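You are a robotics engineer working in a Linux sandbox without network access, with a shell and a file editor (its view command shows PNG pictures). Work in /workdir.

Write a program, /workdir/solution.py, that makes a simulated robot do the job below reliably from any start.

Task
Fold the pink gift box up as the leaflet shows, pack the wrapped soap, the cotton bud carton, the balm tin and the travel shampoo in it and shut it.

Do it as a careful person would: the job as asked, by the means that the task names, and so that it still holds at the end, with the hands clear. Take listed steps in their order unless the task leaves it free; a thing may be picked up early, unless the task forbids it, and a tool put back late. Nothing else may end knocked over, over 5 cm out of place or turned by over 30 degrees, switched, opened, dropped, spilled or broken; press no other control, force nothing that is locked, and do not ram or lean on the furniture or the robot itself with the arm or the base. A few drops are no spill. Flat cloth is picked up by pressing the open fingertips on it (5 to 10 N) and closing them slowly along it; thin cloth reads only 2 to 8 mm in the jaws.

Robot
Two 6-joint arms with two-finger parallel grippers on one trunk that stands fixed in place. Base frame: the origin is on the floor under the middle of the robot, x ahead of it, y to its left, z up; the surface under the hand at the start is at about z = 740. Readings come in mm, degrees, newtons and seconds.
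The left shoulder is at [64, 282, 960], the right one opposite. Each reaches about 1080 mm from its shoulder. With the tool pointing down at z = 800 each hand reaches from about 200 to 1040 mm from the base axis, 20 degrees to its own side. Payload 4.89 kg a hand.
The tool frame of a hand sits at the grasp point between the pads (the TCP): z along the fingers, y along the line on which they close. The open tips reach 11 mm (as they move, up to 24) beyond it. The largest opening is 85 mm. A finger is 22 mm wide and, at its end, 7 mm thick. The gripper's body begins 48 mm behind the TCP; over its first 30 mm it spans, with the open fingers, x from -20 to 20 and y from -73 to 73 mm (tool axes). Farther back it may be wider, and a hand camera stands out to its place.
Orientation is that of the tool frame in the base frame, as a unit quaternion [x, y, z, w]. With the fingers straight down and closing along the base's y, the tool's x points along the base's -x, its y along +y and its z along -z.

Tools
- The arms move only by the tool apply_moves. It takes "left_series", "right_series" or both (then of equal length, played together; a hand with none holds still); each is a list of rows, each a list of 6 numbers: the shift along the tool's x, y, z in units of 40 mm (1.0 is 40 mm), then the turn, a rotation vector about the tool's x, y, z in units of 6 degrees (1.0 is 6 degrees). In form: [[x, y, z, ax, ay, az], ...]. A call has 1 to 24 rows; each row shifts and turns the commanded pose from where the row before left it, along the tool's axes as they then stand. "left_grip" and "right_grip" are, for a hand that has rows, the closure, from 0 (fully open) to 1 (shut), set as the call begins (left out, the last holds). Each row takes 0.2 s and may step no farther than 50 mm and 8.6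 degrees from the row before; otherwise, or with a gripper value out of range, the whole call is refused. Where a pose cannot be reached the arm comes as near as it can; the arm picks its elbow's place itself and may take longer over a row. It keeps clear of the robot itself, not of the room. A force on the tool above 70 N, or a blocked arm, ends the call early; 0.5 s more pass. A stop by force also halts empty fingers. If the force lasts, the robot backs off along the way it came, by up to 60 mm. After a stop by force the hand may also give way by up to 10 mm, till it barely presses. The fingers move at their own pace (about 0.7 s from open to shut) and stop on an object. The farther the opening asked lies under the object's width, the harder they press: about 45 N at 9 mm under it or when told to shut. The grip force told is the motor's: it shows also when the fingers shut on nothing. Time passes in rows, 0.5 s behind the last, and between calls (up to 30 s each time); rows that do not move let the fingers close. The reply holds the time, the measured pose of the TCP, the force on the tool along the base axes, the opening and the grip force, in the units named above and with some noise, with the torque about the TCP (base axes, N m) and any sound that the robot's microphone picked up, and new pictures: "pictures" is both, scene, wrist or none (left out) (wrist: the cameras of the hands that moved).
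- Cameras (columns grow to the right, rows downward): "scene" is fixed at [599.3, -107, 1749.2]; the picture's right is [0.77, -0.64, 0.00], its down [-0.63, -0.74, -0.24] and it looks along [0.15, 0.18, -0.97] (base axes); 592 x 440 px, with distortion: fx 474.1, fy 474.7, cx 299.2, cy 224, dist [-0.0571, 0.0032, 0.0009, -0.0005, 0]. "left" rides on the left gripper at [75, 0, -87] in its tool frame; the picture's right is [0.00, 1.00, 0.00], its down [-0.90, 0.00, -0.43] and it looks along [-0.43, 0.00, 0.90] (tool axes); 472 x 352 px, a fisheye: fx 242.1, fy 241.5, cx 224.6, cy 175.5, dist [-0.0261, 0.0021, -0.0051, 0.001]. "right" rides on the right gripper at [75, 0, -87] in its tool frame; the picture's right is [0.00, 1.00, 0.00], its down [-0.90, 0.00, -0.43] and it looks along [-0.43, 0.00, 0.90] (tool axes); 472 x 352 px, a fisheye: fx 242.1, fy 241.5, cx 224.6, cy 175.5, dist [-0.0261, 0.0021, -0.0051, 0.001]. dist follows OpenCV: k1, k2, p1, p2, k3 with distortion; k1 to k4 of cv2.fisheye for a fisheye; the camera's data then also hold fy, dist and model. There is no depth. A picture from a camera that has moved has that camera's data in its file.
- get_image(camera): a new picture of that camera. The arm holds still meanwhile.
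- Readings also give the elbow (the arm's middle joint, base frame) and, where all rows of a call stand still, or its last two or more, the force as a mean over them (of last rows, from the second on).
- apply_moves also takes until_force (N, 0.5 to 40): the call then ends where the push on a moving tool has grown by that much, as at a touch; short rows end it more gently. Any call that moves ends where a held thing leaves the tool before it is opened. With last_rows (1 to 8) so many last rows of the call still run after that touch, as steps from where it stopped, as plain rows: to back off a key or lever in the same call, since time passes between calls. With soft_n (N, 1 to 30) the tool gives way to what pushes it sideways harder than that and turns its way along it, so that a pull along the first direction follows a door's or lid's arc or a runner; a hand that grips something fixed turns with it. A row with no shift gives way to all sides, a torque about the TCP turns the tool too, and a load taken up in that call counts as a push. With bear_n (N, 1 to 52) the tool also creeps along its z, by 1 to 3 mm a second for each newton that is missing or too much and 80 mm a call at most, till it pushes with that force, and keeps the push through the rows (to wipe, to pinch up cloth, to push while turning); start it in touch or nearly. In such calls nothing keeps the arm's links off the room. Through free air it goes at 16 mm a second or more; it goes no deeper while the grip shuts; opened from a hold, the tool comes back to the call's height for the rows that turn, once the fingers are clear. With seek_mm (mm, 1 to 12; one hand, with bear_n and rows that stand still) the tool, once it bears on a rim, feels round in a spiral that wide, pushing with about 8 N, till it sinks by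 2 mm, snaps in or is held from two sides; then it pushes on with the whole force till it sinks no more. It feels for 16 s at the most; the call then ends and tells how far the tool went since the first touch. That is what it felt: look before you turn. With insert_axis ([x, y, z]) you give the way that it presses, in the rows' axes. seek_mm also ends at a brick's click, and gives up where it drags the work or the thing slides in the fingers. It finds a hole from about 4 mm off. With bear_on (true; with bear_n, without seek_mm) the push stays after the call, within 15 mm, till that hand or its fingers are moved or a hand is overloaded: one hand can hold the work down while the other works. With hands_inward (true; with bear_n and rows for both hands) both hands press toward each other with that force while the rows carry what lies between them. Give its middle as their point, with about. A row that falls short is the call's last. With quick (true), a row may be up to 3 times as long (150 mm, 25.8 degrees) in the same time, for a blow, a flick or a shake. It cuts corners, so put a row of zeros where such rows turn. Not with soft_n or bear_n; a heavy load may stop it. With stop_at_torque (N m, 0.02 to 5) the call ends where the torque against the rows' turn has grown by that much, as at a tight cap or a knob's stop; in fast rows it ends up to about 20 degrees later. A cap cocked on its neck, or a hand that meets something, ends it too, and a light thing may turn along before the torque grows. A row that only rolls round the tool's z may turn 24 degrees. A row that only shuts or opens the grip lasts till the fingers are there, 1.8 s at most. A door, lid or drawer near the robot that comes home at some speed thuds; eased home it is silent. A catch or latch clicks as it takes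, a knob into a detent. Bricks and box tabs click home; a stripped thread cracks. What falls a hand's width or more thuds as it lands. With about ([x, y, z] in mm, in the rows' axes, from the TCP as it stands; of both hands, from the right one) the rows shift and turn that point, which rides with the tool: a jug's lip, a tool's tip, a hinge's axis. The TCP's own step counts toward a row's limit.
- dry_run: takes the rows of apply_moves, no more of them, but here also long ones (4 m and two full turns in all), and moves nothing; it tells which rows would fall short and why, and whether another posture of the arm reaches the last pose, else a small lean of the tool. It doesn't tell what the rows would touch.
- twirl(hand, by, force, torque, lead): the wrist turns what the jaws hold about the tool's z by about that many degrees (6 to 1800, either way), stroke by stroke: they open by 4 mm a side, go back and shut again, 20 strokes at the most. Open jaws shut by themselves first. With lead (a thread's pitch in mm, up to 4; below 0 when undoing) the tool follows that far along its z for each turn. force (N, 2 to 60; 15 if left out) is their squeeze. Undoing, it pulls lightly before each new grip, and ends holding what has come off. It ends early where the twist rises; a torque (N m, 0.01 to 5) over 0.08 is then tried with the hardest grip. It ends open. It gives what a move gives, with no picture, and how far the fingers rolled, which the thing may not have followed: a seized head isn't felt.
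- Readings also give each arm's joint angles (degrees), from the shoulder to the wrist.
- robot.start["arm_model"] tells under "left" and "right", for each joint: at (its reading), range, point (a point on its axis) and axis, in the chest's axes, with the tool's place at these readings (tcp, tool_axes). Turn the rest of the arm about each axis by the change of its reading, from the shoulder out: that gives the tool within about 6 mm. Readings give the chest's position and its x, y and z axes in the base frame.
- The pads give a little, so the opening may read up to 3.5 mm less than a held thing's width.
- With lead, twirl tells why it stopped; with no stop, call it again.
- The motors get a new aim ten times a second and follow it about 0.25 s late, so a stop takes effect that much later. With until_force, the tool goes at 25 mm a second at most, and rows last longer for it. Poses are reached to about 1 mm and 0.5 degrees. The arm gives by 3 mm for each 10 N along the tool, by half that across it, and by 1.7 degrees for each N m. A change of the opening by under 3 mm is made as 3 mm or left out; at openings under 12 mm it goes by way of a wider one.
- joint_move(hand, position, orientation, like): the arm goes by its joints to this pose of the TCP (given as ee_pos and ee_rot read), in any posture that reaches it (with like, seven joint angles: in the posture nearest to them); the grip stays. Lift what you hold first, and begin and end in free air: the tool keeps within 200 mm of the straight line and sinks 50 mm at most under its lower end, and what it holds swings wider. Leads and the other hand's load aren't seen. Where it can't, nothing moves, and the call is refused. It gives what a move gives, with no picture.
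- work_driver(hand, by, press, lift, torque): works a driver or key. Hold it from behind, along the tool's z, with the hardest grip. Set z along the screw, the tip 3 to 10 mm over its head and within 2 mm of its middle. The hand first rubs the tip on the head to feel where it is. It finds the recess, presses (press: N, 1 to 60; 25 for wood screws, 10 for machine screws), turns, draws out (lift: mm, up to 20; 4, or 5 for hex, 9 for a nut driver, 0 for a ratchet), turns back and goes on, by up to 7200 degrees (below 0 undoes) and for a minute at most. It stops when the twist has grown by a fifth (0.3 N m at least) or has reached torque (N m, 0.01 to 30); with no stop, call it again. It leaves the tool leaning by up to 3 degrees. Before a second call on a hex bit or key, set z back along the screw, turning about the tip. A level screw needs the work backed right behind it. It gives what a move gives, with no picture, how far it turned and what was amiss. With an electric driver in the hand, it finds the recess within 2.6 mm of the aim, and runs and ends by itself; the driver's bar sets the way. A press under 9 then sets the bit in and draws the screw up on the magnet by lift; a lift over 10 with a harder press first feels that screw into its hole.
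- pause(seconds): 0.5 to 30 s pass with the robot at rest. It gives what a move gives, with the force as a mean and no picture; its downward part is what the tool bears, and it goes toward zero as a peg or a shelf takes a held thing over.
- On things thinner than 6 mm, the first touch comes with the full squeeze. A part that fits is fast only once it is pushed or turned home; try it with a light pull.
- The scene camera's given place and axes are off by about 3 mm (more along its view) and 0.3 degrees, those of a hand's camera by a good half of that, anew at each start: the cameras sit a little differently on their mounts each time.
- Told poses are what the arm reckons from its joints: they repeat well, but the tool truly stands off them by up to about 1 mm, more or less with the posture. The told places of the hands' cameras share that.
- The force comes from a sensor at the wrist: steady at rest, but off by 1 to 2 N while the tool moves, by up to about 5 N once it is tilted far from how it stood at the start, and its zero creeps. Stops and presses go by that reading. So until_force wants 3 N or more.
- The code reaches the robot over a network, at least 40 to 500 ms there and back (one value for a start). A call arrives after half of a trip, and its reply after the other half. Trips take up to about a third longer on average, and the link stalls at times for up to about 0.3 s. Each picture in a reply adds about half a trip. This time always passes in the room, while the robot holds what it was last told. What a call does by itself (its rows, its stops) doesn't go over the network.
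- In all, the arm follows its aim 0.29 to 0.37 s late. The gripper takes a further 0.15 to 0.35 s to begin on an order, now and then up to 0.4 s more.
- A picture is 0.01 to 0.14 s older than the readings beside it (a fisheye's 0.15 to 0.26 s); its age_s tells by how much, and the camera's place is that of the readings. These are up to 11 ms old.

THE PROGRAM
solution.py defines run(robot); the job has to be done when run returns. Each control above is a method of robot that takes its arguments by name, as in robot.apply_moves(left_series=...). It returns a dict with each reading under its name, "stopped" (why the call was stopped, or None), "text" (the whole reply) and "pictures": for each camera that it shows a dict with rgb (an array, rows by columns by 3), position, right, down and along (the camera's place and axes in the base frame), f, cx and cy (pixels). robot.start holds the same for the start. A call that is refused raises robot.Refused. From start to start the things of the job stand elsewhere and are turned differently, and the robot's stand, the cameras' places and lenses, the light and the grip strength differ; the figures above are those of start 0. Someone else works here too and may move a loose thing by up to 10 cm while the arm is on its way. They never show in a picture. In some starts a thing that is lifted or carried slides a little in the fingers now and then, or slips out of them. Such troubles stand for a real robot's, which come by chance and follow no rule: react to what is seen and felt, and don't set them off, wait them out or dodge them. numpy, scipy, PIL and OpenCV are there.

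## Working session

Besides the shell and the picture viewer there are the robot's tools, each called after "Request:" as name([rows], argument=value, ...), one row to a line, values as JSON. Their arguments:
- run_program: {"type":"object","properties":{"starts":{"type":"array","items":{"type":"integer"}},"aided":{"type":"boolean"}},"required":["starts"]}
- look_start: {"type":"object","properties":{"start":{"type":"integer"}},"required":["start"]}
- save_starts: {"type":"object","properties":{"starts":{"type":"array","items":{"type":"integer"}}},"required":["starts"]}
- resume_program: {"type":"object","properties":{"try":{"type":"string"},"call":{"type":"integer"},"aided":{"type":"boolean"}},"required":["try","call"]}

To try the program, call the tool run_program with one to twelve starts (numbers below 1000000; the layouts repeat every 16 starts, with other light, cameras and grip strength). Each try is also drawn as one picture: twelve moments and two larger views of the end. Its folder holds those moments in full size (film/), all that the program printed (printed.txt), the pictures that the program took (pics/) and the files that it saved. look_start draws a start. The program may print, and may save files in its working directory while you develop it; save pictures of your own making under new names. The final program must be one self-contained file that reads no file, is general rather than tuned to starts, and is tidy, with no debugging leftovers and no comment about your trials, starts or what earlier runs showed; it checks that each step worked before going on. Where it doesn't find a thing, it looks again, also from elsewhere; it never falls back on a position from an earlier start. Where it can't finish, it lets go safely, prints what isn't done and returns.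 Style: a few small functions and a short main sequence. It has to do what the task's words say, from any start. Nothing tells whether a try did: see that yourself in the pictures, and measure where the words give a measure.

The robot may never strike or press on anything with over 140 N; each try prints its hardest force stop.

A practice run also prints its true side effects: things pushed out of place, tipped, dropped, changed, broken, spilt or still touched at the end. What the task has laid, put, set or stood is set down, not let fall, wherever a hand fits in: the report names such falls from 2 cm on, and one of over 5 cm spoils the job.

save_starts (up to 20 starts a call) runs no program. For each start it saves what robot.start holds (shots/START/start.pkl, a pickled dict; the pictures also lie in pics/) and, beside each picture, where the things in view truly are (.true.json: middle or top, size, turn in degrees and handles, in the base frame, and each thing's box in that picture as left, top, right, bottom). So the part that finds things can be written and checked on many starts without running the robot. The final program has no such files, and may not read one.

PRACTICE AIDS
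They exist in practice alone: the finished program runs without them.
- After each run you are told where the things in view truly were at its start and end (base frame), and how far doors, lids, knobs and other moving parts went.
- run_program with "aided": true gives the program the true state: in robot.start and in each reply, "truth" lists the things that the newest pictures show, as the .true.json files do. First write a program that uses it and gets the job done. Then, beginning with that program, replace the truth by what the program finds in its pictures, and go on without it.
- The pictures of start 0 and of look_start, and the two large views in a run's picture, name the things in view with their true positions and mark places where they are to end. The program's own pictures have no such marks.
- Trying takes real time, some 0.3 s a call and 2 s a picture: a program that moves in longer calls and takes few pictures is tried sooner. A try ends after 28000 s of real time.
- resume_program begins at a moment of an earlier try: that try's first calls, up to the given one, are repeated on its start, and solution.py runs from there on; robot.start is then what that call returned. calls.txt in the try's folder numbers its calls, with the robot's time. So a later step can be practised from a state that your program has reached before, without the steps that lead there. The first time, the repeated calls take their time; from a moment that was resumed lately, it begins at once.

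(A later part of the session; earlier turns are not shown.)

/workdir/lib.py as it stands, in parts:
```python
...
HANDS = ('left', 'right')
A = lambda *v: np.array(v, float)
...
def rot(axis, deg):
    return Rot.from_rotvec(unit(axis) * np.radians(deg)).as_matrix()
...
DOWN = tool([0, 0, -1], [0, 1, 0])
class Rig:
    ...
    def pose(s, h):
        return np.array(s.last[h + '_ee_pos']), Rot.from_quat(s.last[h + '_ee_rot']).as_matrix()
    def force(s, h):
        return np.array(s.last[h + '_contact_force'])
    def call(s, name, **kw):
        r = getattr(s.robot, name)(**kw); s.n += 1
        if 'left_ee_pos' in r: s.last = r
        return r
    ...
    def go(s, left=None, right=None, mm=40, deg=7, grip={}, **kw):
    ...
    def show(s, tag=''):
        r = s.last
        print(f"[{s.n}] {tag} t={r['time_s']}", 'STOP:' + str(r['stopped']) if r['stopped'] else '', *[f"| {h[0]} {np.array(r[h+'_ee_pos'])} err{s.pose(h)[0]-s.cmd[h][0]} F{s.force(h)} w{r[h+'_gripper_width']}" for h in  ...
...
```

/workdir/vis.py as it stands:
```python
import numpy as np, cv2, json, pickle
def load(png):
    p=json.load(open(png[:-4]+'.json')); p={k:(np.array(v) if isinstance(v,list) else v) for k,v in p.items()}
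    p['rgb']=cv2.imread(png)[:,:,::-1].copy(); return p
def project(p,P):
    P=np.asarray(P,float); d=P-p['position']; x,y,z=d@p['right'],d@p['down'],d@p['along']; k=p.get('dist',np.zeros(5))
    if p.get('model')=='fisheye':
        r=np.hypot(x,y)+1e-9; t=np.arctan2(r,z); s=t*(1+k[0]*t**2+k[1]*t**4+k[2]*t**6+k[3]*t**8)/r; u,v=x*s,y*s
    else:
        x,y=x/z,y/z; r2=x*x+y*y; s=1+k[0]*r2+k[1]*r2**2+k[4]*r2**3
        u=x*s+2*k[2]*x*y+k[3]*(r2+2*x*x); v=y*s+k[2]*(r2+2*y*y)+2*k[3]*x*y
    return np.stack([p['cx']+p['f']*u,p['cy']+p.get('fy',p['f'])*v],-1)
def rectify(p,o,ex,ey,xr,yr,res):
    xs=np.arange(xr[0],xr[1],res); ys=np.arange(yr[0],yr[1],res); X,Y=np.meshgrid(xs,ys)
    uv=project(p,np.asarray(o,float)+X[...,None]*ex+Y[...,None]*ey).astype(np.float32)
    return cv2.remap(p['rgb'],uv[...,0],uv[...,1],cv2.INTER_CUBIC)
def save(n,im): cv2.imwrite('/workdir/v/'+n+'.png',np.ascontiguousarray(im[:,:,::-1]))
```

```bash
cd /workdir && grep -v "^\[\"left joints allow a turn about the tool's z of: \[[-0-9., ]*\]\"\]" runs/003_start0/printed.txt | sed 's/STOP:.*got |/STOP |/' | grep -v "stopped in row" | cut -c1-170 | head -52
python3 -c "
from vis import *
d='runs/003_start0/'
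ims=[cv2.resize(pickle.load(open(d+f'grip{n}.pkl','rb'))['rgb'][::-1,::-1][60:,70:400],None,fx=2,fy=2,interpolation=cv2.INTER_CUBIC) for n in range(6)]
im=np.vstack([np.hstack(ims[:3]),np.hstack(ims[3:])])
save('b',(255*(im/255)**.55).astype(np.uint8))
"
```

```text
left hand would fall short: row 1, 2 (row 1: joint 3 at its end (1 is at the shoulder); short by 59.0 mm and 5.0 degrees; another posture of the arm reaches the last pose
[2] blank t=2.5  | l [640.3  99.4 799.9] err[ 0.3 -0.6 -0.1] F[ 0.3  0.6 -0.1] w85.3 | r [ 661.8 -264.5  984.4] err[-0.1  0.   0. ] F[ 0.  -0.5 -0.2] w85.3
[4] blank t=4.1  | l [720.1  79.5 800.1] err[ 0.1 -0.5  0.1] F[-0.2  0.4 -0.1] w85.3 | r [ 661.8 -264.3  984.5] err[-0.1  0.2  0.1] F[-0.4 -0.3  0.2] w85.3
[6] blank t=5.8  | l [799.8  60.  800.5] err[-0.2  0.   0.5] F[ 0.   0.9 -0.3] w85.3 | r [ 661.8 -264.3  984.5] err[-0.1  0.2  0.1] F[-1.4 -0.3  0. ] w85.3
[8] blank t=7.5  | l [880.8  39.4 800.4] err[ 0.8 -0.6  0.4] F[0.2 0.8 0.3] w85.3 | r [ 661.9 -264.2  984.4] err[0.  0.3 0. ] F[-0.6 -0.2  0.2] w85.3
[10] blank t=9.1  | l [900.8 119.4 801. ] err[ 0.8 -0.6  1. ] F[ 0.1 -0.5 -0.4] w85.3 | r [ 661.9 -264.   984.5] err[0.  0.5 0.1] F[-0.7 -0.6  0.1] w85.3
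[12] blank t=11.0  | l [860.3 -30.8 800.8] err[ 0.3 -0.8  0.8] F[-0.1  0.6 -0.3] w85.3 | r [ 661.8 -264.5  984.4] err[-0.1  0.   0. ] F[-0.2  0.3 -0.5] w85.3
[14] blank t=13.6  | l [680.9 180.1 800.8] err[0.9 0.1 0.8] F[ 0.7  1.4 -0.4] w85.3 | r [ 662.1 -264.4  984.3] err[ 0.2  0.1 -0.1] F[ 0.  -0.3 -0.3] w85.3
[16] blank t=15.8  | l [640.7  19.5 800.2] err[ 0.7 -0.5  0.2] F[0.8 1.5 0.1] w85.3 | r [ 662.  -264.8  984.3] err[ 0.1 -0.3 -0.1] F[0.  0.1 0.1] w85.3
[18] blank t=17.7  | l [560.9 119.9 800.5] err[ 0.9 -0.1  0.5] F[ 0.2  0.4 -0.7] w85.3 | r [ 662.  -264.2  984.4] err[0.1 0.3 0. ] F[-0.2 -0.3  0.8] w85.3
["left joints allow a turn about the tool's z of: [190.0, -150.0]", "right joints allow a turn about the tool's z of: [60.0, -280.0]"]
[22] grip t=25.5  | l [620.2  99.3 880.2] err[ 0.2 -0.7  0.2] F[-0.6  1.7  0.3] w85.3 | r [619.6  10.3 900.1] err[-0.4  0.3  0.1] F[-5.   0.9  0.4] w85.3
["left joints allow a turn about the tool's z of: [190.0, -150.0]", "right joints allow a turn about the tool's z of: [60.0, -280.0]"]
[25] grip t=29.7  | l [620.2  99.3 880.2] err[ 0.2 -0.7  0.2] F[-0.5  1.6  0.2] w42.4 | r [619.6  10.2 900. ] err[-0.4  0.2  0. ] F[-4.6  1.2  0.1] w85.3
["left joints allow a turn about the tool's z of: [190.0, -150.0]", "right joints allow a turn about the tool's z of: [60.0, -280.0]"]
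[28] grip t=33.2  | l [620.2  99.3 880.2] err[ 0.2 -0.7  0.2] F[-0.7  1.6  0.2] w0.0 | r [619.6  10.2 900. ] err[-0.4  0.2  0. ] F[-4.4  1.4  0.5] w85.3
["left joints allow a turn about the tool's z of: [280.0, -60.0]", "right joints allow a turn about the tool's z of: [60.0, -280.0]"]
[31] grip t=38.4  | l [620.3  99.3 880.3] err[ 0.3 -0.7  0.3] F[0.2 1.3 1. ] w0.0 | r [619.6  10.2 900. ] err[-0.4  0.2  0. ] F[-4.6  0.8  0.2] w85.3
["left joints allow a turn about the tool's z of: [280.0, -60.0]", "right joints allow a turn about the tool's z of: [60.0, -280.0]"]
[34] grip t=41.9  | l [620.3  99.3 880.3] err[ 0.3 -0.7  0.3] F[0.1 1.3 0.7] w42.9 | r [619.5  10.2 900. ] err[-0.5  0.2  0. ] F[-4.4  0.9  0. ] w85.3
["left joints allow a turn about the tool's z of: [280.0, -60.0]", "right joints allow a turn about the tool's z of: [60.0, -280.0]"]
[37] grip t=45.4  | l [620.3  99.3 880.3] err[ 0.3 -0.7  0.3] F[0.1 1.3 0.9] w84.8 | r [619.5  10.2 900. ] err[-0.5  0.2  0. ] F[-4.7  1.1  0.5] w85.3
[40]  t=51.4  | l [599.7 298.7 780.9] err[-0.3 -1.3  0.9] F[ 0.2  0.  -0.6] w0.0 | r [ 619.8 -249.7  950.6] err[-0.2  0.3  0.6] F[-1.3  0.7  0.5] w85.3
[43] touch 1 t=55.5 STOP | l [600.7 299.  763.8] err[0. 0. 0.] F[-0.2  0.8  0.9] w0.0 | r [ 619.8 -249.8  950.6] err[-0.2  0.2  0.6] F[-0.5  0.5  0.5] w85.3
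[44] more t=56.5  | l [600.6 299.  763.8] err[-0.1  0.   1. ] F[-1.   1.   3.2] w0.0 | r [ 619.8 -249.7  950.6] err[-0.2  0.3  0.6] F[-0.8  0.6  0.6] w85.3
[45] more t=57.5  | l [600.6 299.  763.8] err[-0.1  0.   2. ] F[-1.6  1.2  5.8] w0.0 | r [ 619.7 -249.8  950.7] err[-0.3  0.2  0.7] F[-0.7  0.3  0.7] w85.3
[46] more t=58.5  | l [600.6 299.  763.8] err[-0.1  0.   3. ] F[-2.1  1.3  8.3] w0.0 | r [ 619.7 -249.8  950.7] err[-0.3  0.2  0.7] F[-0.6  0.3  0.8] w85.3
[47] still t=59.9  | l [600.6 299.  763.8] err[-0.1  0.   3. ] F[-2.   1.   8.3] w0.0 | r [ 619.7 -249.8  950.7] err[-0.3  0.2  0.7] F[-0.7  0.4  0.5] w85.3
[48] up t=60.9  | l [599.2 300.1 769.8] err[-0.8  0.1 -0.2] F[ 0.5  1.  -0.3] w0.0 | r [ 619.9 -249.7  950.6] err[-0.1  0.3  0.6] F[-0.8  0.4  0.7] w85.3
[51] touch 0.8 t=65.3 STOP | l [599.4 300.  764.3] err[0. 0. 0.] F[0.1 0.4 0.3] w16.7 | r [ 619.9 -249.7  950.6] err[-0.1  0.3  0.6] F[-0.6  0.5  0.8] w85.3
[52] more t=66.2  | l [599.4 300.  764.3] err[0. 0. 1.] F[-0.3  0.4  2.7] w16.7 | r [ 619.8 -249.7  950.6] err[-0.2  0.3  0.6] F[-0.5  0.6  0.6] w85.3
[53] more t=67.2  | l [599.4 300.  764.3] err[0. 0. 2.] F[-0.9  0.6  5.3] w16.7 | r [ 619.7 -249.8  950.7] err[-0.3  0.2  0.7] F[-0.6  0.5  0.6] w85.3
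[54] more t=68.2  | l [599.4 300.  764.3] err[0. 0. 3.] F[-1.8  0.7  7.7] w16.7 | r [ 619.7 -249.8  950.7] err[-0.3  0.2  0.7] F[-0.7  0.4  0.8] w85.3
[55] still t=69.6  | l [599.4 300.  764.3] err[0. 0. 3.] F[-1.7  0.6  7.6] w16.7 | r [ 619.7 -249.8  950.7] err[-0.3  0.2  0.7] F[-0.4  0.1  0.6] w85.3
[56] up t=70.7  | l [599.5 300.5 769.9] err[-0.5  0.5 -0.1] F[-0.1  0.4 -0.6] w16.7 | r [ 619.8 -249.7  950.6] err[-0.2  0.3  0.6] F[-0.3  0.4  0.3] w85.3
[59] touch 0.5 t=75.6 STOP | l [600.2 300.5 762.1] err[0. 0. 0.] F[0.7 0.4 0.7] w42.9 | r [ 619.8 -249.7  950.6] err[-0.2  0.3  0.6] F[-0.4  0.   0.5] w85.3
[60] more t=76.7  | l [600.2 300.5 762.1] err[0. 0. 1.] F[-0.2  0.6  3.1] w42.9 | r [ 619.8 -249.7  950.6] err[-0.2  0.3  0.6] F[-0.2  0.2  0.4] w85.3
[61] more t=77.6  | l [600.2 300.5 762.1] err[0. 0. 2.] F[-0.9  0.8  5.5] w42.9 | r [ 619.7 -249.8  950.7] err[-0.3  0.2  0.7] F[-0.6  0.2  0.4] w85.3
[62] more t=78.6  | l [600.2 300.4 762. ] err[ 0.  -0.1  2.9] F[-1.4  0.9  8. ] w43.2 | r [ 619.7 -249.8  950.7] err[-0.3  0.2  0.7] F[-0.3  0.4  0.3] w85.3
[63] still t=80.1  | l [600.2 300.4 762. ] err[ 0.  -0.1  2.9] F[-1.5  0.8  7.9] w43.2 | r [ 619.7 -249.8  950.7] err[-0.3  0.2  0.7] F[-0.2  0.1  0.2] w85.3
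[64] up t=81.1  | l [599.7 299.8 769.6] err[-0.3 -0.2 -0.4] F[0.5 0.9 0. ] w42.9 | r [ 619.9 -249.7  950.5] err[-0.1  0.3  0.5] F[-0.6  0.2  0.7] w85.3
[67] touch 0.25 t=86.0 STOP | l [599.5 299.9 758.2] err[0. 0. 0.] F[ 0.6 -0.3  0.8] w64.0 | r [ 619.9 -249.7  950.6] err[-0.1  0.3  0.6] F[-0.7  0.2  0.8] w85.3
[68] more t=87.1  | l [599.5 299.8 758.1] err[ 0.  -0.1  0.9] F[ 0.  -0.4  2.9] w64.0 | r [ 619.8 -249.7  950.6] err[-0.2  0.3  0.6] F[-0.6  0.1  0.7] w85.3
[69] more t=88.1  | l [599.5 299.8 757.9] err[ 0.  -0.1  1.7] F[-0.2 -0.1  5. ] w64.5 | r [ 619.7 -249.8  950.6] err[-0.3  0.2  0.6] F[-0.6  0.2  0.5] w85.3
[70] more t=89.0  | l [599.6 299.8 757.8] err[ 0.1 -0.1  2.6] F[-1.   0.4  7.7] w64.5 | r [ 619.7 -249.8  950.7] err[-0.3  0.2  0.7] F[-0.6  0.2  0.8] w85.3
[71] still t=90.5  | l [599.6 299.9 757.8] err[0.1 0.  2.6] F[-0.8  0.5  7.8] w64.5 | r [ 619.7 -249.8  950.7] err[-0.3  0.2  0.7] F[-0.6  0.3  0.5] w85.3
[72] up t=91.5  | l [600.7 299.8 769.4] err[ 0.7 -0.2 -0.6] F[ 0.3  0.5 -0.1] w64.0 | r [ 619.9 -249.7  950.6] err[-0.1  0.3  0.6] F[-1.1  0.4  1.2] w85.3
[75] touch 0 t=97.5 STOP | l [600.6 299.5 750.9] err[0. 0. 0.] F[-0.1  0.5  1.4] w84.8 | r [ 619.9 -249.7  950.6] err[-0.1  0.3  0.6] F[-1.1  0.3  1.2] w85.3
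[76] more t=98.5  | l [600.6 299.5 750.8] err[0.  0.  0.9] F[-0.4  0.6  3.4] w85.3 | r [ 619.8 -249.8  950.6] err[-0.2  0.2  0.6] F[-0.9  0.3  1.2] w85.3
[77] more t=99.5  | l [600.6 299.5 750.7] err[0.  0.  1.8] F[-1.2  0.9  5.9] w85.3 | r [ 619.7 -249.8  950.7] err[-0.3  0.2  0.7] F[-1.   0.2  1.2] w85.3
[78] more t=100.5  | l [600.6 299.5 750.6] err[0.  0.  2.7] F[-2.   0.8  8.3] w85.6 | r [ 619.7 -249.8  950.7] err[-0.3  0.2  0.7] F[-0.8  0.   1.2] w85.3
[79] still t=101.8  | l [600.6 299.5 750.6] err[0.  0.  2.7] F[-2.3  0.8  8.4] w85.6 | r [ 619.7 -249.8  950.7] err[-0.3  0.2  0.7] F[-0.7  0.2  0.8] w85.3
```

View /workdir/v/b.png

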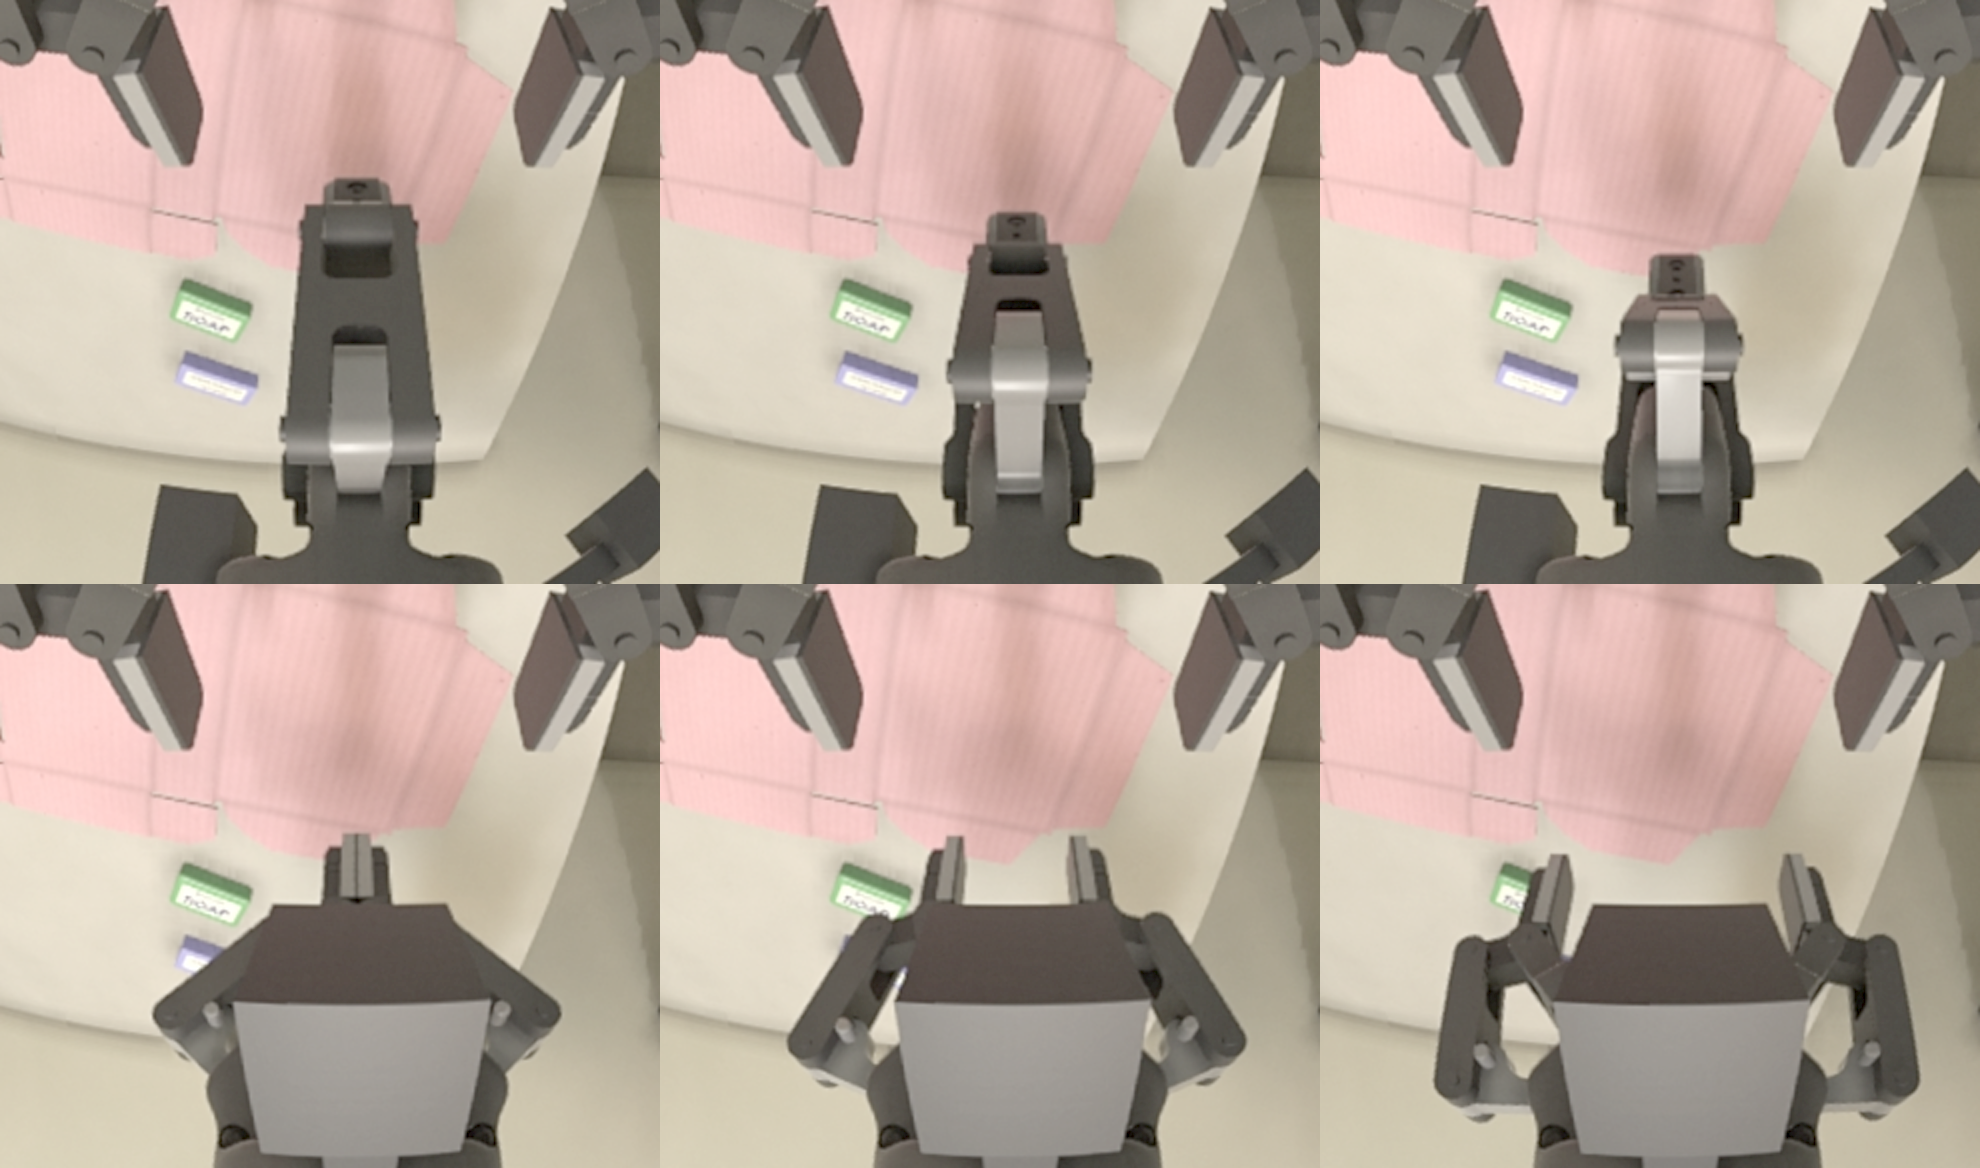

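```bash
cd /workdir && python3 -c "
from vis import *
d='runs/003_start0/'
y=np.radians(75.7); ex=np.array([np.cos(y),np.sin(y),0]); ey=np.array([-np.sin(y),np.cos(y),0]); o=np.array([811,54,743.])
res=.3
acc=0;W=0
for n in range(9):
    p=pickle.load(open(d+f'blank{n}.pkl','rb'))
    xs=np.arange(-180,290,res); ys=np.arange(-140,140,res); Y,X=np.meshgrid(xs,ys)
    P=o+X[...,None]*ex+Y[...,None]*ey
    uv=project(p,P).astype(np.float32)
    im=cv2.remap(p['rgb'],uv[...,0],uv[...,1],cv2.INTER_CUBIC).astype(float)
    m=np.ones((352,472),np.uint8); m[200:]=0; m[:3]=0; yy,xx=np.mgrid[:352,:472]; m[np.hypot(xx-225,yy-175)>215]=0
    w=cv2.remap(m,uv[...,0],uv[...,1],cv2.INTER_NEAREST)*(100/np.linalg.norm(P-p['position'],axis=-1))**24+1e-30
    acc=acc+im*w[...,None]; W=W+w
im=(acc/W[...,None]).astype(np.uint8)
for v in range(-180,290,20):
    x=int((v+180)/res); cv2.line(im,(x,0),(x,8),(0,0,255),1); cv2.putText(im,str(v),(x-12,22),0,.4,(0,0,255))
for v in range(-140,140,20):
    x=int((v+140)/res); cv2.line(im,(0,x),(8,x),(0,0,255),1); cv2.putText(im,str(v),(10,x+4),0,.4,(0,0,255))
save('a',im)
"
```

```text
(no output)
```

View /workdir/v/a.png

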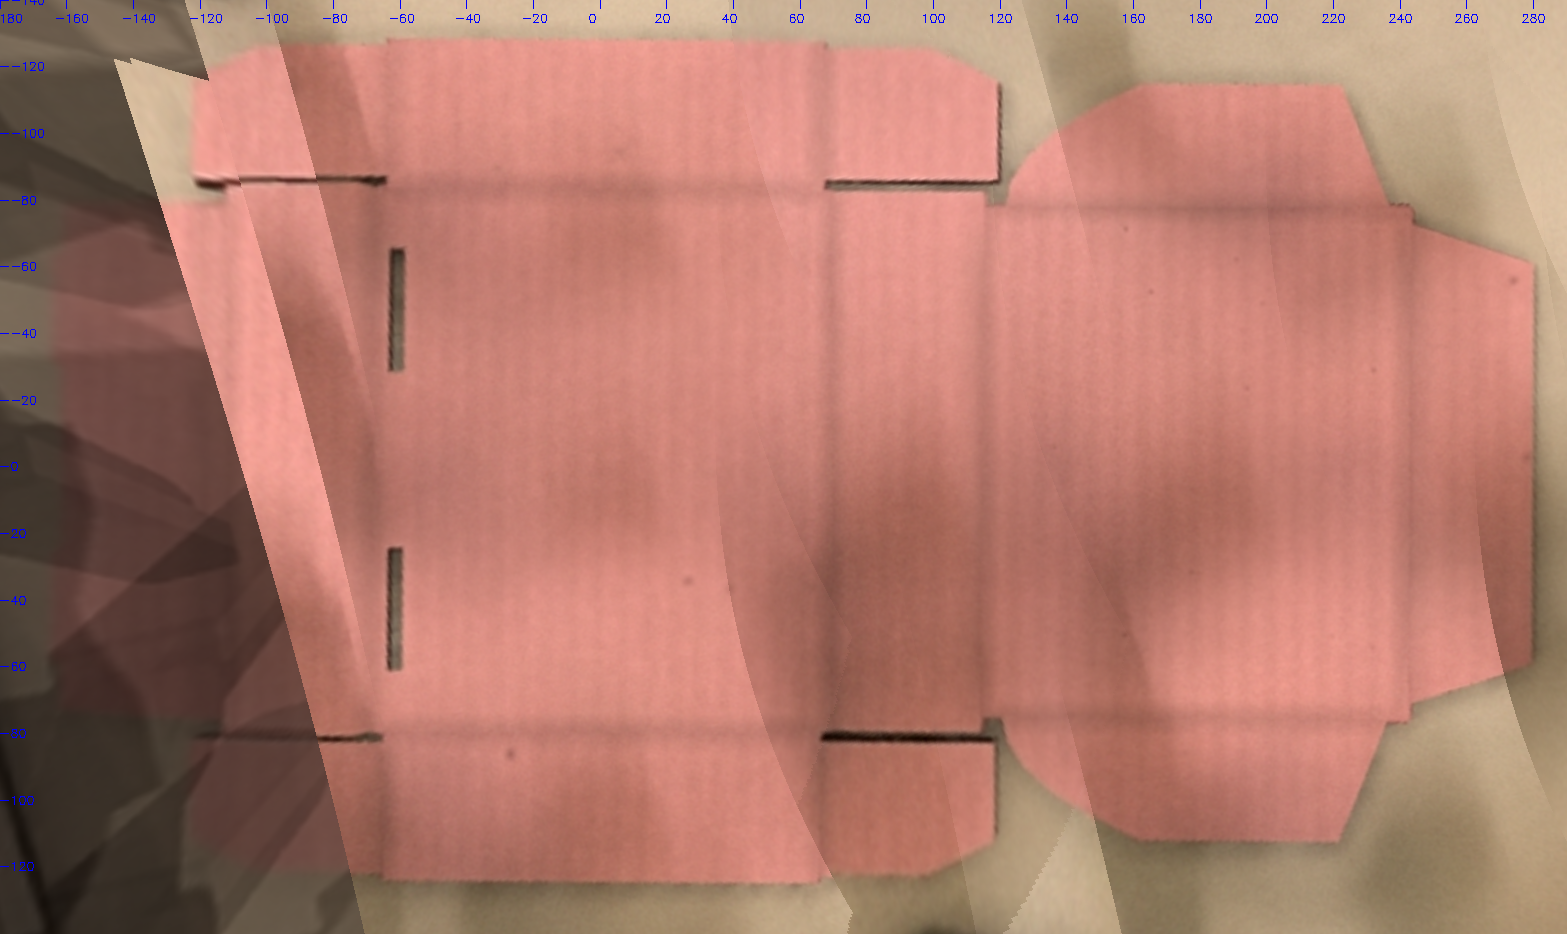

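```bash
cd /workdir
cat >> lib.py <<'EOF'

LOG = open('log.txt', 'w')
def log(*a):
    print(*a, file=LOG, flush=True)
def _show(s, tag=''):
    r = s.last
    extra = [l[:110] for l in r['text'].split('\n') if not l.startswith(('time_s', 'left_', 'right_', 'chest', 'left joints', 'right joints', 'taken'))]
    log(f"[{s.n}] {tag}", *[f"| {h[0]} e{s.pose(h)[0]-s.cmd[h][0]} F{s.force(h)} w{r[h+'_gripper_width']}" for h in HANDS], *extra)
Rig.show = _show
SHORT = {'right lid wing':'Rw','left lid wing':'Lw','right back ear':'Rbe','left back ear':'Lbe','right front ear':'Rfe','left front ear':'Lfe','right side':'R','left side':'L','lid':'lid','back wall':'back','lid flap':'flap','front wall':'front','wall top':'top','inner wall':'inner'}
def truth(g, tag='', cams=('scene',)):
    T = {}
    for c in cams:
        for t in g.call('get_image', camera=c).get('truth', []): T[t['name']] = t
    b = T.get('pink gift box')
    log(f'   T[{g.n}] {tag}', b and (b['centre'], b['yaw'], b['tilt']), ' '.join(f"{s}={T['pink gift box '+n]['now']:.0f}" for n, s in SHORT.items() if 'pink gift box ' + n in T))
    return T
TIP = 23.8
class Box:
    def __init__(s, x, y, yaw):
        s.o = A(x, y, 740); s.R = rot([0, 0, 1], yaw)
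    def tip(s, p, R, reach=TIP):
        return s.o + s.R @ (np.asarray(p, float) - R[:, 2] * reach), s.R @ R
def hand(cam, lean=0, toward=None):
    """camera side at azimuth cam; hand leans by lean toward azimuth toward"""
    toward = cam if toward is None else toward
    R = rot([0, 0, 1], cam + 180) @ DOWN
    t = np.radians(toward)
    return rot([-np.sin(t), np.cos(t), 0], lean) @ R
def cs(d): return np.cos(np.radians(d)), np.sin(np.radians(d))
EOF
cat > e.py <<'EOF'
def run(robot):
    g = Rig(robot)
    B = Box(726, 96, 98)
    H = hand(180, 30); P = hand(0)
    g.go(right=B.tip([-20, 0, 120], H), left=B.tip([145, 0, 120], P), grip={'left': 1, 'right': 1}); g.show('above')
    g.go(right=B.tip([-20, 0, 20], H), left=B.tip([145, 0, 12], P))
    g.go(right=B.tip([-20, 0, 0], H), mm=3, until_force=4); g.show('hold')
    p, R = g.cmd['right']; g.go(right=(p - A(0, 0, 5), R)); g.show('hold')
    g.go(left=B.tip([145, 0, -5], P), mm=3, until_force=4); g.show('table')
    z0 = g.cmd['left'][0][2] - 740 - TIP; log(z0)
    g.go(left=B.tip([145, 0, z0 + .7], P))
    g.go(left=B.tip([130, 0, z0 + .7], P), mm=1, until_force=3); g.show('edge')
    x0 = (B.R.T @ (g.cmd['left'][0] - B.o))[0]; log(x0)
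    truth(g, 'edge', ('left',))
    def at(a, r=45, low=0, push=1):
        c, s = cs(a); return B.tip([x0 - 45 - push + r * c, 0, z0 + .7 + r * s - low], P)
    g.go(left=at(0)); g.show('push')
    for a in (5, 10, 20, 30, 45):
        g.go(left=at(a), mm=2); g.show(a); truth(g, a, ('left',))
    def face(a, r=32, off=0):
        c, s = cs(a); return B.tip([81.5 + 11 + r * c + (1.3 + off) * s, 0, z0 + 1.3 + r * s - (1.3 + off) * c], P)
    for top in (60, 90, 110, 130, 150):
        g.go(left=[face(a, 34) for a in np.linspace(55, top, 8)], mm=5); g.go(left=[g.cmd['left']] * 3); g.show(top); truth(g, top, ('left',))
        g.go(left=[face(a, 34) for a in np.linspace(top, 55, 8)] + [B.tip([145, 0, 25], P)], mm=8); g.show('back'); truth(g, 'released', ('left',))
        if top == 90:
            g.call('pause', seconds=20); truth(g, 'later', ('left',))
EOF
cat lib.py e.py > solution.py
```

```text
(no output)
```

Request:
run_program(starts=[15], aided=true)

```text
start 15: the program ran to its end; ended at 93 s after 46 calls; force stops 0; side effects: gift box is still touched; picture: runs/004_start15/film.png
truly, at the start (base frame, mm): pink gift box middle [726.0, 96.0, 741.0], turned 98.0 degrees; wrapped soap middle [740.0, 441.0, 749.0], turned -50.0 degrees; pink gift box inside top [725.0, 95.0, 743.0], turned 98.0 degrees; cotton bud carton middle [826.0, 349.0, 749.0], turned -100.0 degrees; balm tin middle [744.0, -102.0, 749.0], turned 66.0 degrees; travel shampoo middle [639.0, -184.0, 749.0], turned -99.0 degrees; pink gift box left lid wing middle [560.0, -23.0, 741.0], turned to 0.0 degrees (shut 90.0, open 0.0); pink gift box left back ear middle [651.0, -20.0, 741.0], turned to 0.0 degrees (shut 90.0, open 0.0); pink gift box right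 lid wing middle [534.0, 163.0, 741.0], turned to 0.0 degrees (shut 90.0, open 0.0); pink gift box lid flap middle [469.0, 59.0, 741.0], turned to 0.0 degrees (shut 90.0, open 0.0); pink gift box right back ear middle [621.0, 186.0, 741.0], turned to 0.0 degrees (shut 90.0, open 0.0); pink gift box lid middle [550.0, 70.0, 741.0], turned to 0.0 degrees (shut 90.0, open 0.0); pink gift box left side middle [741.0, -7.0, 741.0], turned to 0.0 degrees (shut 90.0, open 0.0); pink gift box back wall middle [635.0, 83.0, 741.0], turned to -0.0 degrees (shut 90.0, open 0.0); pink gift box right side middle [712.0, 199.0, 741.0], turned to 0.0 degrees (shut 90.0, open 0.0); pink gift box left front ear middle [834.0, 6.0, 741.0], turned to -0.0 degrees (shut 90.0, open 0.0)
truly, at the end (base frame, mm): pink gift box middle [727.0, 88.0, 741.0], turned 98.0 degrees; wrapped soap middle [740.0, 441.0, 749.0], turned -50.0 degrees; pink gift box inside top [725.0, 88.0, 743.0], turned 98.0 degrees; cotton bud carton middle [826.0, 349.0, 749.0], turned -100.0 degrees; balm tin middle [744.0, -102.0, 749.0], turned 66.0 degrees; travel shampoo middle [639.0, -184.0, 749.0], turned -99.0 degrees; pink gift box right side middle [713.0, 191.0, 742.0], turned to 0.3 degrees (shut 90.0, open 0.0); pink gift box left side middle [741.0, -15.0, 742.0], turned to 0.0 degrees (shut 90.0, open 0.0); pink gift box front wall middle [818.0, 100.0, 741.0], turned to 0.0 degrees (shut 90.0, open 0.0); pink gift box back wall middle [636.0, 76.0, 741.0], turned to -0.0 degrees (shut 90.0, open 0.0); pink gift box right back ear middle [623.0, 179.0, 742.0], turned to 0.0 degrees (shut 90.0, open 0.0); pink gift box right front ear middle [807.0, 204.0, 742.0], turned to 0.0 degrees (shut 90.0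, open 0.0); pink gift box wall top middle [844.0, 104.0, 741.0], turned to -0.0 degrees (shut 90.0, open 0.0); pink gift box left back ear middle [651.0, -27.0, 742.0], turned to -0.0 degrees (shut 90.0, open 0.0); pink gift box left front ear middle [834.0, -3.0, 742.0], turned to 0.0 degrees (shut 90.0, open 0.0); pink gift box inner wall middle [869.0, 107.0, 741.0], turned to 0.0 degrees (shut 90.0, open 0.0)
truly, parts that move: pink gift box left lid wing turns from 90 (shut) to 0 (open) degrees: 0 at the start, 0 to 0 on the way, 0 at the end; pink gift box left back ear turns from 90 (shut) to 0 (open) degrees: 0 at the start, 0 to 0 on the way, -0 at the end; pink gift box right lid wing turns from 90 (shut) to 0 (open) degrees: 0 at the start, 0 to 0 on the way, 0 at the end; pink gift box lid flap turns from 90 (shut) to 0 (open) degrees: 0 at the start, 0 to 0 on the way, 0 at the end; pink gift box right back ear turns from 90 (shut) to 0 (open) degrees: 0 at the start, 0 to 0 on the way, 0 at the end; pink gift box lid turns from 90 (shut) to 0 (open) degrees: 0 at the start, 0 to 0 on the way, 0 at the end; pink gift box left side turns from 90 (shut) to 0 (open) degrees: 0 at the start, 0 to 0 on the way, 0 at the end; pink gift box back wall turns from 90 (shut) to 0 (open) degrees: -0 at the start, -0 to -0 on the way, -0 at the end
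```

```bash
cd /workdir && cat $(ls -d runs/*|tail -1)/log.txt
```

```text
[1] above | l e[-0.2  0.2 -0.3] F[0.1 0.1 0.4] w0.0 | r e[-0.6  0.3  0.2] F[-0.1  0.5  1.1] w0.0 head pan, tilt: [7.4, 46.8]
[3] hold | l e[-0.8 -0.1 -0.8] F[0.4 0.6 0.6] w0.0 | r e[0. 0. 0.] F[-0.4  0.   2.7] w0.0 head pan, tilt: [7.4, 46.8] stopped in row 7 (right hand): the force on the tool changed by as much as was asked; the commanded pose now l
[4] hold | l e[-0.8 -0.1 -0.6] F[0.5 0.6 0.5] w0.0 | r e[-0.1 -0.1  4.7] F[-3.7 -0.7 11.5] w0.0 head pan, tilt: [7.4, 46.8]
[5] table | l e[0. 0. 0.] F[0.5 0.3 0.9] w0.0 | r e[ 0.  -0.2  5. ] F[-0.6 -0.2  3. ] w0.0 head pan, tilt: [7.4, 46.8] stopped in row 6 (left hand): the force on the tool changed by as much as was asked; the commanded pose now li
-0.09999999999995524
[7] edge | l e[ 0.2  0.3 -0.2] F[0.1 2.2 1. ] w0.0 | r e[-0.1 -0.3  5.1] F[-0.7 -0.6  2.7] w0.0 head pan, tilt: [7.4, 46.8]
130.00000000000003
   T[8] edge ([727.0, 89.0, 742.0], 98.0, 0) Rbe=0 Lbe=0 Rfe=0 Lfe=0 R=-0 L=0 back=-0 front=0 top=-0 inner=-0
[9] push | l e[-0.   0.5  0.1] F[0.1 2.  0.4] w0.0 | r e[ 0.  -0.2  5. ] F[-0.5 -0.5  2.6] w0.0 head pan, tilt: [7.4, 46.8]
[10] 5 | l e[-0.1  0.4  0.2] F[ 0.3  0.4 -0.5] w0.0 | r e[-0.1 -0.2  5. ] F[-0.8 -0.3  2.5] w0.0 head pan, tilt: [7.4, 46.8]
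   T[11] 5 ([727.0, 88.0, 741.0], 98.0, 0) Rbe=0 Lbe=0 Rfe=0 Lfe=0 R=0 L=0 back=-0 front=0 top=-0 inner=-0
[12] 10 | l e[ 0.1 -0.1 -0.7] F[0.4 0.5 0.4] w0.0 | r e[-0.1 -0.2  5. ] F[-0.9 -0.3  2.9] w0.0 head pan, tilt: [7.4, 46.8]
   T[13] 10 ([727.0, 88.0, 741.0], 98.0, 0) Rbe=0 Lbe=0 Rfe=0 Lfe=0 R=0 L=0 back=-0 front=0 top=-0 inner=-0
[14] 20 | l e[-0.1 -0.4 -0.2] F[0.9 0.3 0. ] w0.0 | r e[ 0.  -0.2  5. ] F[-0.7  0.   2.4] w0.0 head pan, tilt: [7.4, 46.8]
   T[15] 20 ([727.0, 88.0, 741.0], 98.0, 0) Rbe=0 Lbe=0 Rfe=0 Lfe=0 R=0 L=0 back=-0 front=0 top=-0 inner=-0
[16] 30 | l e[ 0.4  0.3 -0.4] F[ 0.6  0.7 -0.1] w0.0 | r e[ 0.  -0.2  5. ] F[-0.7 -0.1  2.4] w0.0 head pan, tilt: [7.4, 46.8]
   T[17] 30 ([727.0, 88.0, 741.0], 98.0, 0) Rbe=0 Lbe=0 Rfe=0 Lfe=0 R=0 L=0 back=-0 front=0 top=-0 inner=-0
[18] 45 | l e[ 0.4  0.  -0.2] F[ 0.7  0.5 -0.2] w0.0 | r e[ 0.  -0.2  5. ] F[-0.9 -0.1  2.7] w0.0 head pan, tilt: [7.4, 46.8]
   T[19] 45 ([727.0, 88.0, 741.0], 98.0, 0) Rbe=0 Lbe=0 Rfe=0 Lfe=0 R=0 L=0 back=-0 front=0 top=-0 inner=-0
[21] 60 | l e[ 0.2  0.1 -0.4] F[ 0.4  0.5 -0.1] w0.0 | r e[ 0.  -0.2  5. ] F[-0.6  0.1  2.7] w0.0 head pan, tilt: [7.4, 46.8]
   T[22] 60 ([727.0, 88.0, 741.0], 98.0, 0) Rbe=0 Lbe=0 Rfe=0 Lfe=0 R=0 L=0 back=-0 front=0 top=-0 inner=-0
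[23] back | l e[ 0.6  0.1 -0.2] F[0.3 0.2 0.2] w0.0 | r e[ 0.  -0.2  5. ] F[-0.7 -0.2  2.9] w0.0 head pan, tilt: [7.4, 46.8]
   T[24] released ([727.0, 88.0, 741.0], 98.0, 0) Rbe=0 Lbe=0 Rfe=0 Lfe=0 R=0 L=0 back=-0 front=0 top=-0 inner=-0
[26] 90 | l e[ 0.6  0.1 -0.2] F[0.4 0.3 0. ] w0.0 | r e[ 0.  -0.1  5. ] F[-0.8 -0.2  2.7] w0.0 head pan, tilt: [7.4, 46.8]
   T[27] 90 ([727.0, 88.0, 741.0], 98.0, 0) Rbe=0 Lbe=0 Rfe=0 Lfe=0 R=0 L=0 back=-0 front=0 top=-0 inner=-0
[28] back | l e[ 0.6  0.3 -0.2] F[ 0.5  0.  -0.1] w0.0 | r e[-0.1 -0.2  5. ] F[-0.7 -0.2  2.5] w0.0 head pan, tilt: [7.4, 46.8]
   T[29] released ([727.0, 88.0, 741.0], 98.0, 0) Rbe=0 Lbe=0 Rfe=0 Lfe=0 R=0 L=0 back=-0 front=0 top=-0 inner=-0
   T[31] later ([727.0, 88.0, 741.0], 98.0, 0) Rbe=0 Lbe=0 Rfe=0 Lfe=0 R=0 L=0 back=-0 front=0 top=-0 inner=-0
[33] 110 | l e[-0.2  0.   0. ] F[0.2 0.6 0. ] w0.0 | r e[ 0.  -0.1  5. ] F[-0.9 -0.1  2.8] w0.0 head pan, tilt: [7.4, 46.8]
   T[34] 110 ([727.0, 88.0, 741.0], 98.0, 0) Rbe=0 Lbe=0 Rfe=0 Lfe=0 R=0 L=0 back=-0 front=0 top=-0 inner=-0
[35] back | l e[0.3 0.  0. ] F[0.5 0.3 0.5] w0.0 | r e[ 0.  -0.2  5. ] F[-0.7 -0.3  3. ] w0.0 head pan, tilt: [7.4, 46.8]
   T[36] released ([727.0, 88.0, 741.0], 98.0, 0) Rbe=0 Lbe=0 Rfe=0 Lfe=0 R=0 L=0 back=-0 front=0 top=-0 inner=-0
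[38] 130 | l e[ 0.5 -0.7 -0.2] F[0.4 0.9 0.5] w0.0 | r e[-0.1 -0.1  5. ] F[-0.7  0.2  2.7] w0.0 head pan, tilt: [7.4, 46.8]
   T[39] 130 ([727.0, 88.0, 741.0], 98.0, 0) Rbe=0 Lbe=0 Rfe=0 Lfe=0 R=0 L=0 back=-0 front=0 top=-0 inner=-0
[40] back | l e[ 0.6 -0.5 -0.1] F[0.6 0.3 0.2] w0.0 | r e[-0.1 -0.1  5. ] F[-0.7  0.   3.2] w0.0 head pan, tilt: [7.4, 46.8]
   T[41] released ([727.0, 88.0, 741.0], 98.0, 0) Rbe=0 Lbe=0 Rfe=0 Lfe=0 R=0 L=0 back=-0 front=0 top=-0 inner=-0
[43] 150 | l e[-0.2 -0.8  0.2] F[0.5 0.8 0.2] w0.0 | r e[-0.1 -0.1  5. ] F[-0.6  0.   2.8] w0.0 head pan, tilt: [7.4, 46.8]
   T[44] 150 ([727.0, 88.0, 741.0], 98.0, 0) Rbe=0 Lbe=0 Rfe=0 Lfe=0 R=0 L=0 back=-0 front=0 top=-0 inner=0
[45] back | l e[ 0.2 -1.1  0. ] F[0.4 0.2 0.2] w0.0 | r e[-0.1 -0.1  5. ] F[-0.6 -0.2  3. ] w0.0 head pan, tilt: [7.4, 46.8]
   T[46] released ([727.0, 88.0, 741.0], 98.0, 0) Rbe=0 Lbe=-0 Rfe=0 Lfe=0 R=0 L=0 back=-0 front=0 top=-0 inner=0
```

```bash
cd /workdir && python3 - <<'EOF'
s=open('lib.py').read()
s=s.replace("'right joints', 'taken'))]","'right joints', 'taken', 'head pan'))]\n    extra = ['TOUCH' if 'changed by as much as was asked' in l or 'the force on the tool changed' in l else l for l in extra]")
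s=s.replace("l[:110] for l","l[:160] for l")
s+='''
def hold(g, h, pose, n=15):
    p, R = pose
    g.go(**{h: (p + A(0, 0, 12), R)})
    g.go(**{h: (p - A(0, 0, 6), R)}, mm=3, until_force=4)
    g.go(**{h: [g.cmd[h]] * 4}, bear_n=n, bear_on=True); g.cmd[h] = g.pose(h); g.show('hold')
def lift(g, h, dz=15):
    p, R = g.cmd[h]
    g.go(**{h: (p + A(0, 0, dz), R)}); g.show('lift'); g.cmd[h] = g.pose(h)
'''
open('lib.py','w').write(s)
s=open('e.py').read()
a=s.index("    g.go(right=B.tip([-20, 0, 20]"); b=s.index("    g.go(left=B.tip([145, 0, -5]")
s=s[:a]+"    g.go(left=B.tip([145, 0, 12], P)); hold(g, 'right', B.tip([-20, 0, 3], H))\n"+s[b:]
s+="    lift(g,'right')\n"
open('e.py','w').write(s)
EOF
cat lib.py e.py > solution.py
```

```text
(no output)
```

Request:
run_program(starts=[15], aided=true)

```text
start 15: the program ran to its end; ended at 95 s after 48 calls; force stops 0; side effects: none; picture: runs/005_start15/film.png
truly, at the start (base frame, mm): pink gift box middle [726.0, 96.0, 741.0], turned 98.0 degrees; wrapped soap middle [740.0, 441.0, 749.0], turned -50.0 degrees; pink gift box inside top [725.0, 95.0, 743.0], turned 98.0 degrees; cotton bud carton middle [826.0, 349.0, 749.0], turned -100.0 degrees; balm tin middle [744.0, -102.0, 749.0], turned 66.0 degrees; travel shampoo middle [639.0, -184.0, 749.0], turned -99.0 degrees; pink gift box left lid wing middle [560.0, -23.0, 741.0], turned to 0.0 degrees (shut 90.0, open 0.0); pink gift box left back ear middle [651.0, -20.0, 741.0], turned to 0.0 degrees (shut 90.0, open 0.0); pink gift box right lid wing middle [534.0, 163.0, 741.0], turned to 0.0 degrees (shut 90.0, open 0.0); pink gift box lid flap middle [469.0, 59.0, 741.0], turned to 0.0 degrees (shut 90.0, open 0.0);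 pink gift box right back ear middle [621.0, 186.0, 741.0], turned to 0.0 degrees (shut 90.0, open 0.0); pink gift box lid middle [550.0, 70.0, 741.0], turned to 0.0 degrees (shut 90.0, open 0.0); pink gift box left side middle [741.0, -7.0, 741.0], turned to 0.0 degrees (shut 90.0, open 0.0); pink gift box back wall middle [635.0, 83.0, 741.0], turned to -0.0 degrees (shut 90.0, open 0.0); pink gift box right side middle [712.0, 199.0, 741.0], turned to 0.0 degrees (shut 90.0, open 0.0); pink gift box left front ear middle [834.0, 6.0, 741.0], turned to -0.0 degrees (shut 90.0, open 0.0)
truly, at the end (base frame, mm): pink gift box middle [727.0, 99.0, 742.0], turned 98.0 degrees; wrapped soap middle [740.0, 441.0, 749.0], turned -50.0 degrees; pink gift box inside top [726.0, 98.0, 743.0], turned 98.0 degrees; cotton bud carton middle [826.0, 349.0, 749.0], turned -100.0 degrees; balm tin middle [744.0, -102.0, 749.0], turned 66.0 degrees; travel shampoo middle [639.0, -184.0, 749.0], turned -99.0 degrees; pink gift box right side middle [713.0, 202.0, 742.0], turned to 1.3 degrees (shut 90.0, open 0.0); pink gift box left side middle [742.0, -4.0, 742.0], turned to 0.0 degrees (shut 90.0, open 0.0); pink gift box back wall middle [636.0, 86.0, 742.0], turned to -0.0 degrees (shut 90.0, open 0.0); pink gift box front wall middle [818.0, 111.0, 742.0], turned to 0.0 degrees (shut 90.0, open 0.0); pink gift box right back ear middle [623.0, 189.0, 742.0], turned to 0.0 degrees (shut 90.0, open 0.0); pink gift box right front ear middle [806.0, 215.0, 742.0], turned to -0.0 degrees (shut 90.0, open 0.0); pink gift box left back ear middle [651.0, -17.0, 742.0], turned to 0.0 degrees (shut 90.0, open 0.0); pink gift box left front ear middle [835.0, 9.0, 742.0], turned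 to 0.0 degrees (shut 90.0, open 0.0); pink gift box wall top middle [844.0, 115.0, 742.0], turned to -0.0 degrees (shut 90.0, open 0.0); pink gift box inner wall middle [869.0, 118.0, 742.0], turned to -0.0 degrees (shut 90.0, open 0.0)
truly, parts that move: pink gift box left lid wing turns from 90 (shut) to 0 (open) degrees: 0 at the start, 0 to 0 on the way, 0 at the end; pink gift box left back ear turns from 90 (shut) to 0 (open) degrees: 0 at the start, 0 to 0 on the way, 0 at the end; pink gift box right lid wing turns from 90 (shut) to 0 (open) degrees: 0 at the start, 0 to 0 on the way, 0 at the end; pink gift box lid flap turns from 90 (shut) to 0 (open) degrees: 0 at the start, 0 to 0 on the way, 0 at the end; pink gift box right back ear turns from 90 (shut) to 0 (open) degrees: 0 at the start, 0 to 0 on the way, 0 at the end; pink gift box lid turns from 90 (shut) to 0 (open) degrees: 0 at the start, 0 to 0 on the way, 0 at the end; pink gift box left side turns from 90 (shut) to 0 (open) degrees: 0 at the start, 0 to 0 on the way, 0 at the end; pink gift box back wall turns from 90 (shut) to 0 (open) degrees: -0 at the start, -0 to -0 on the way, -0 at the end
```

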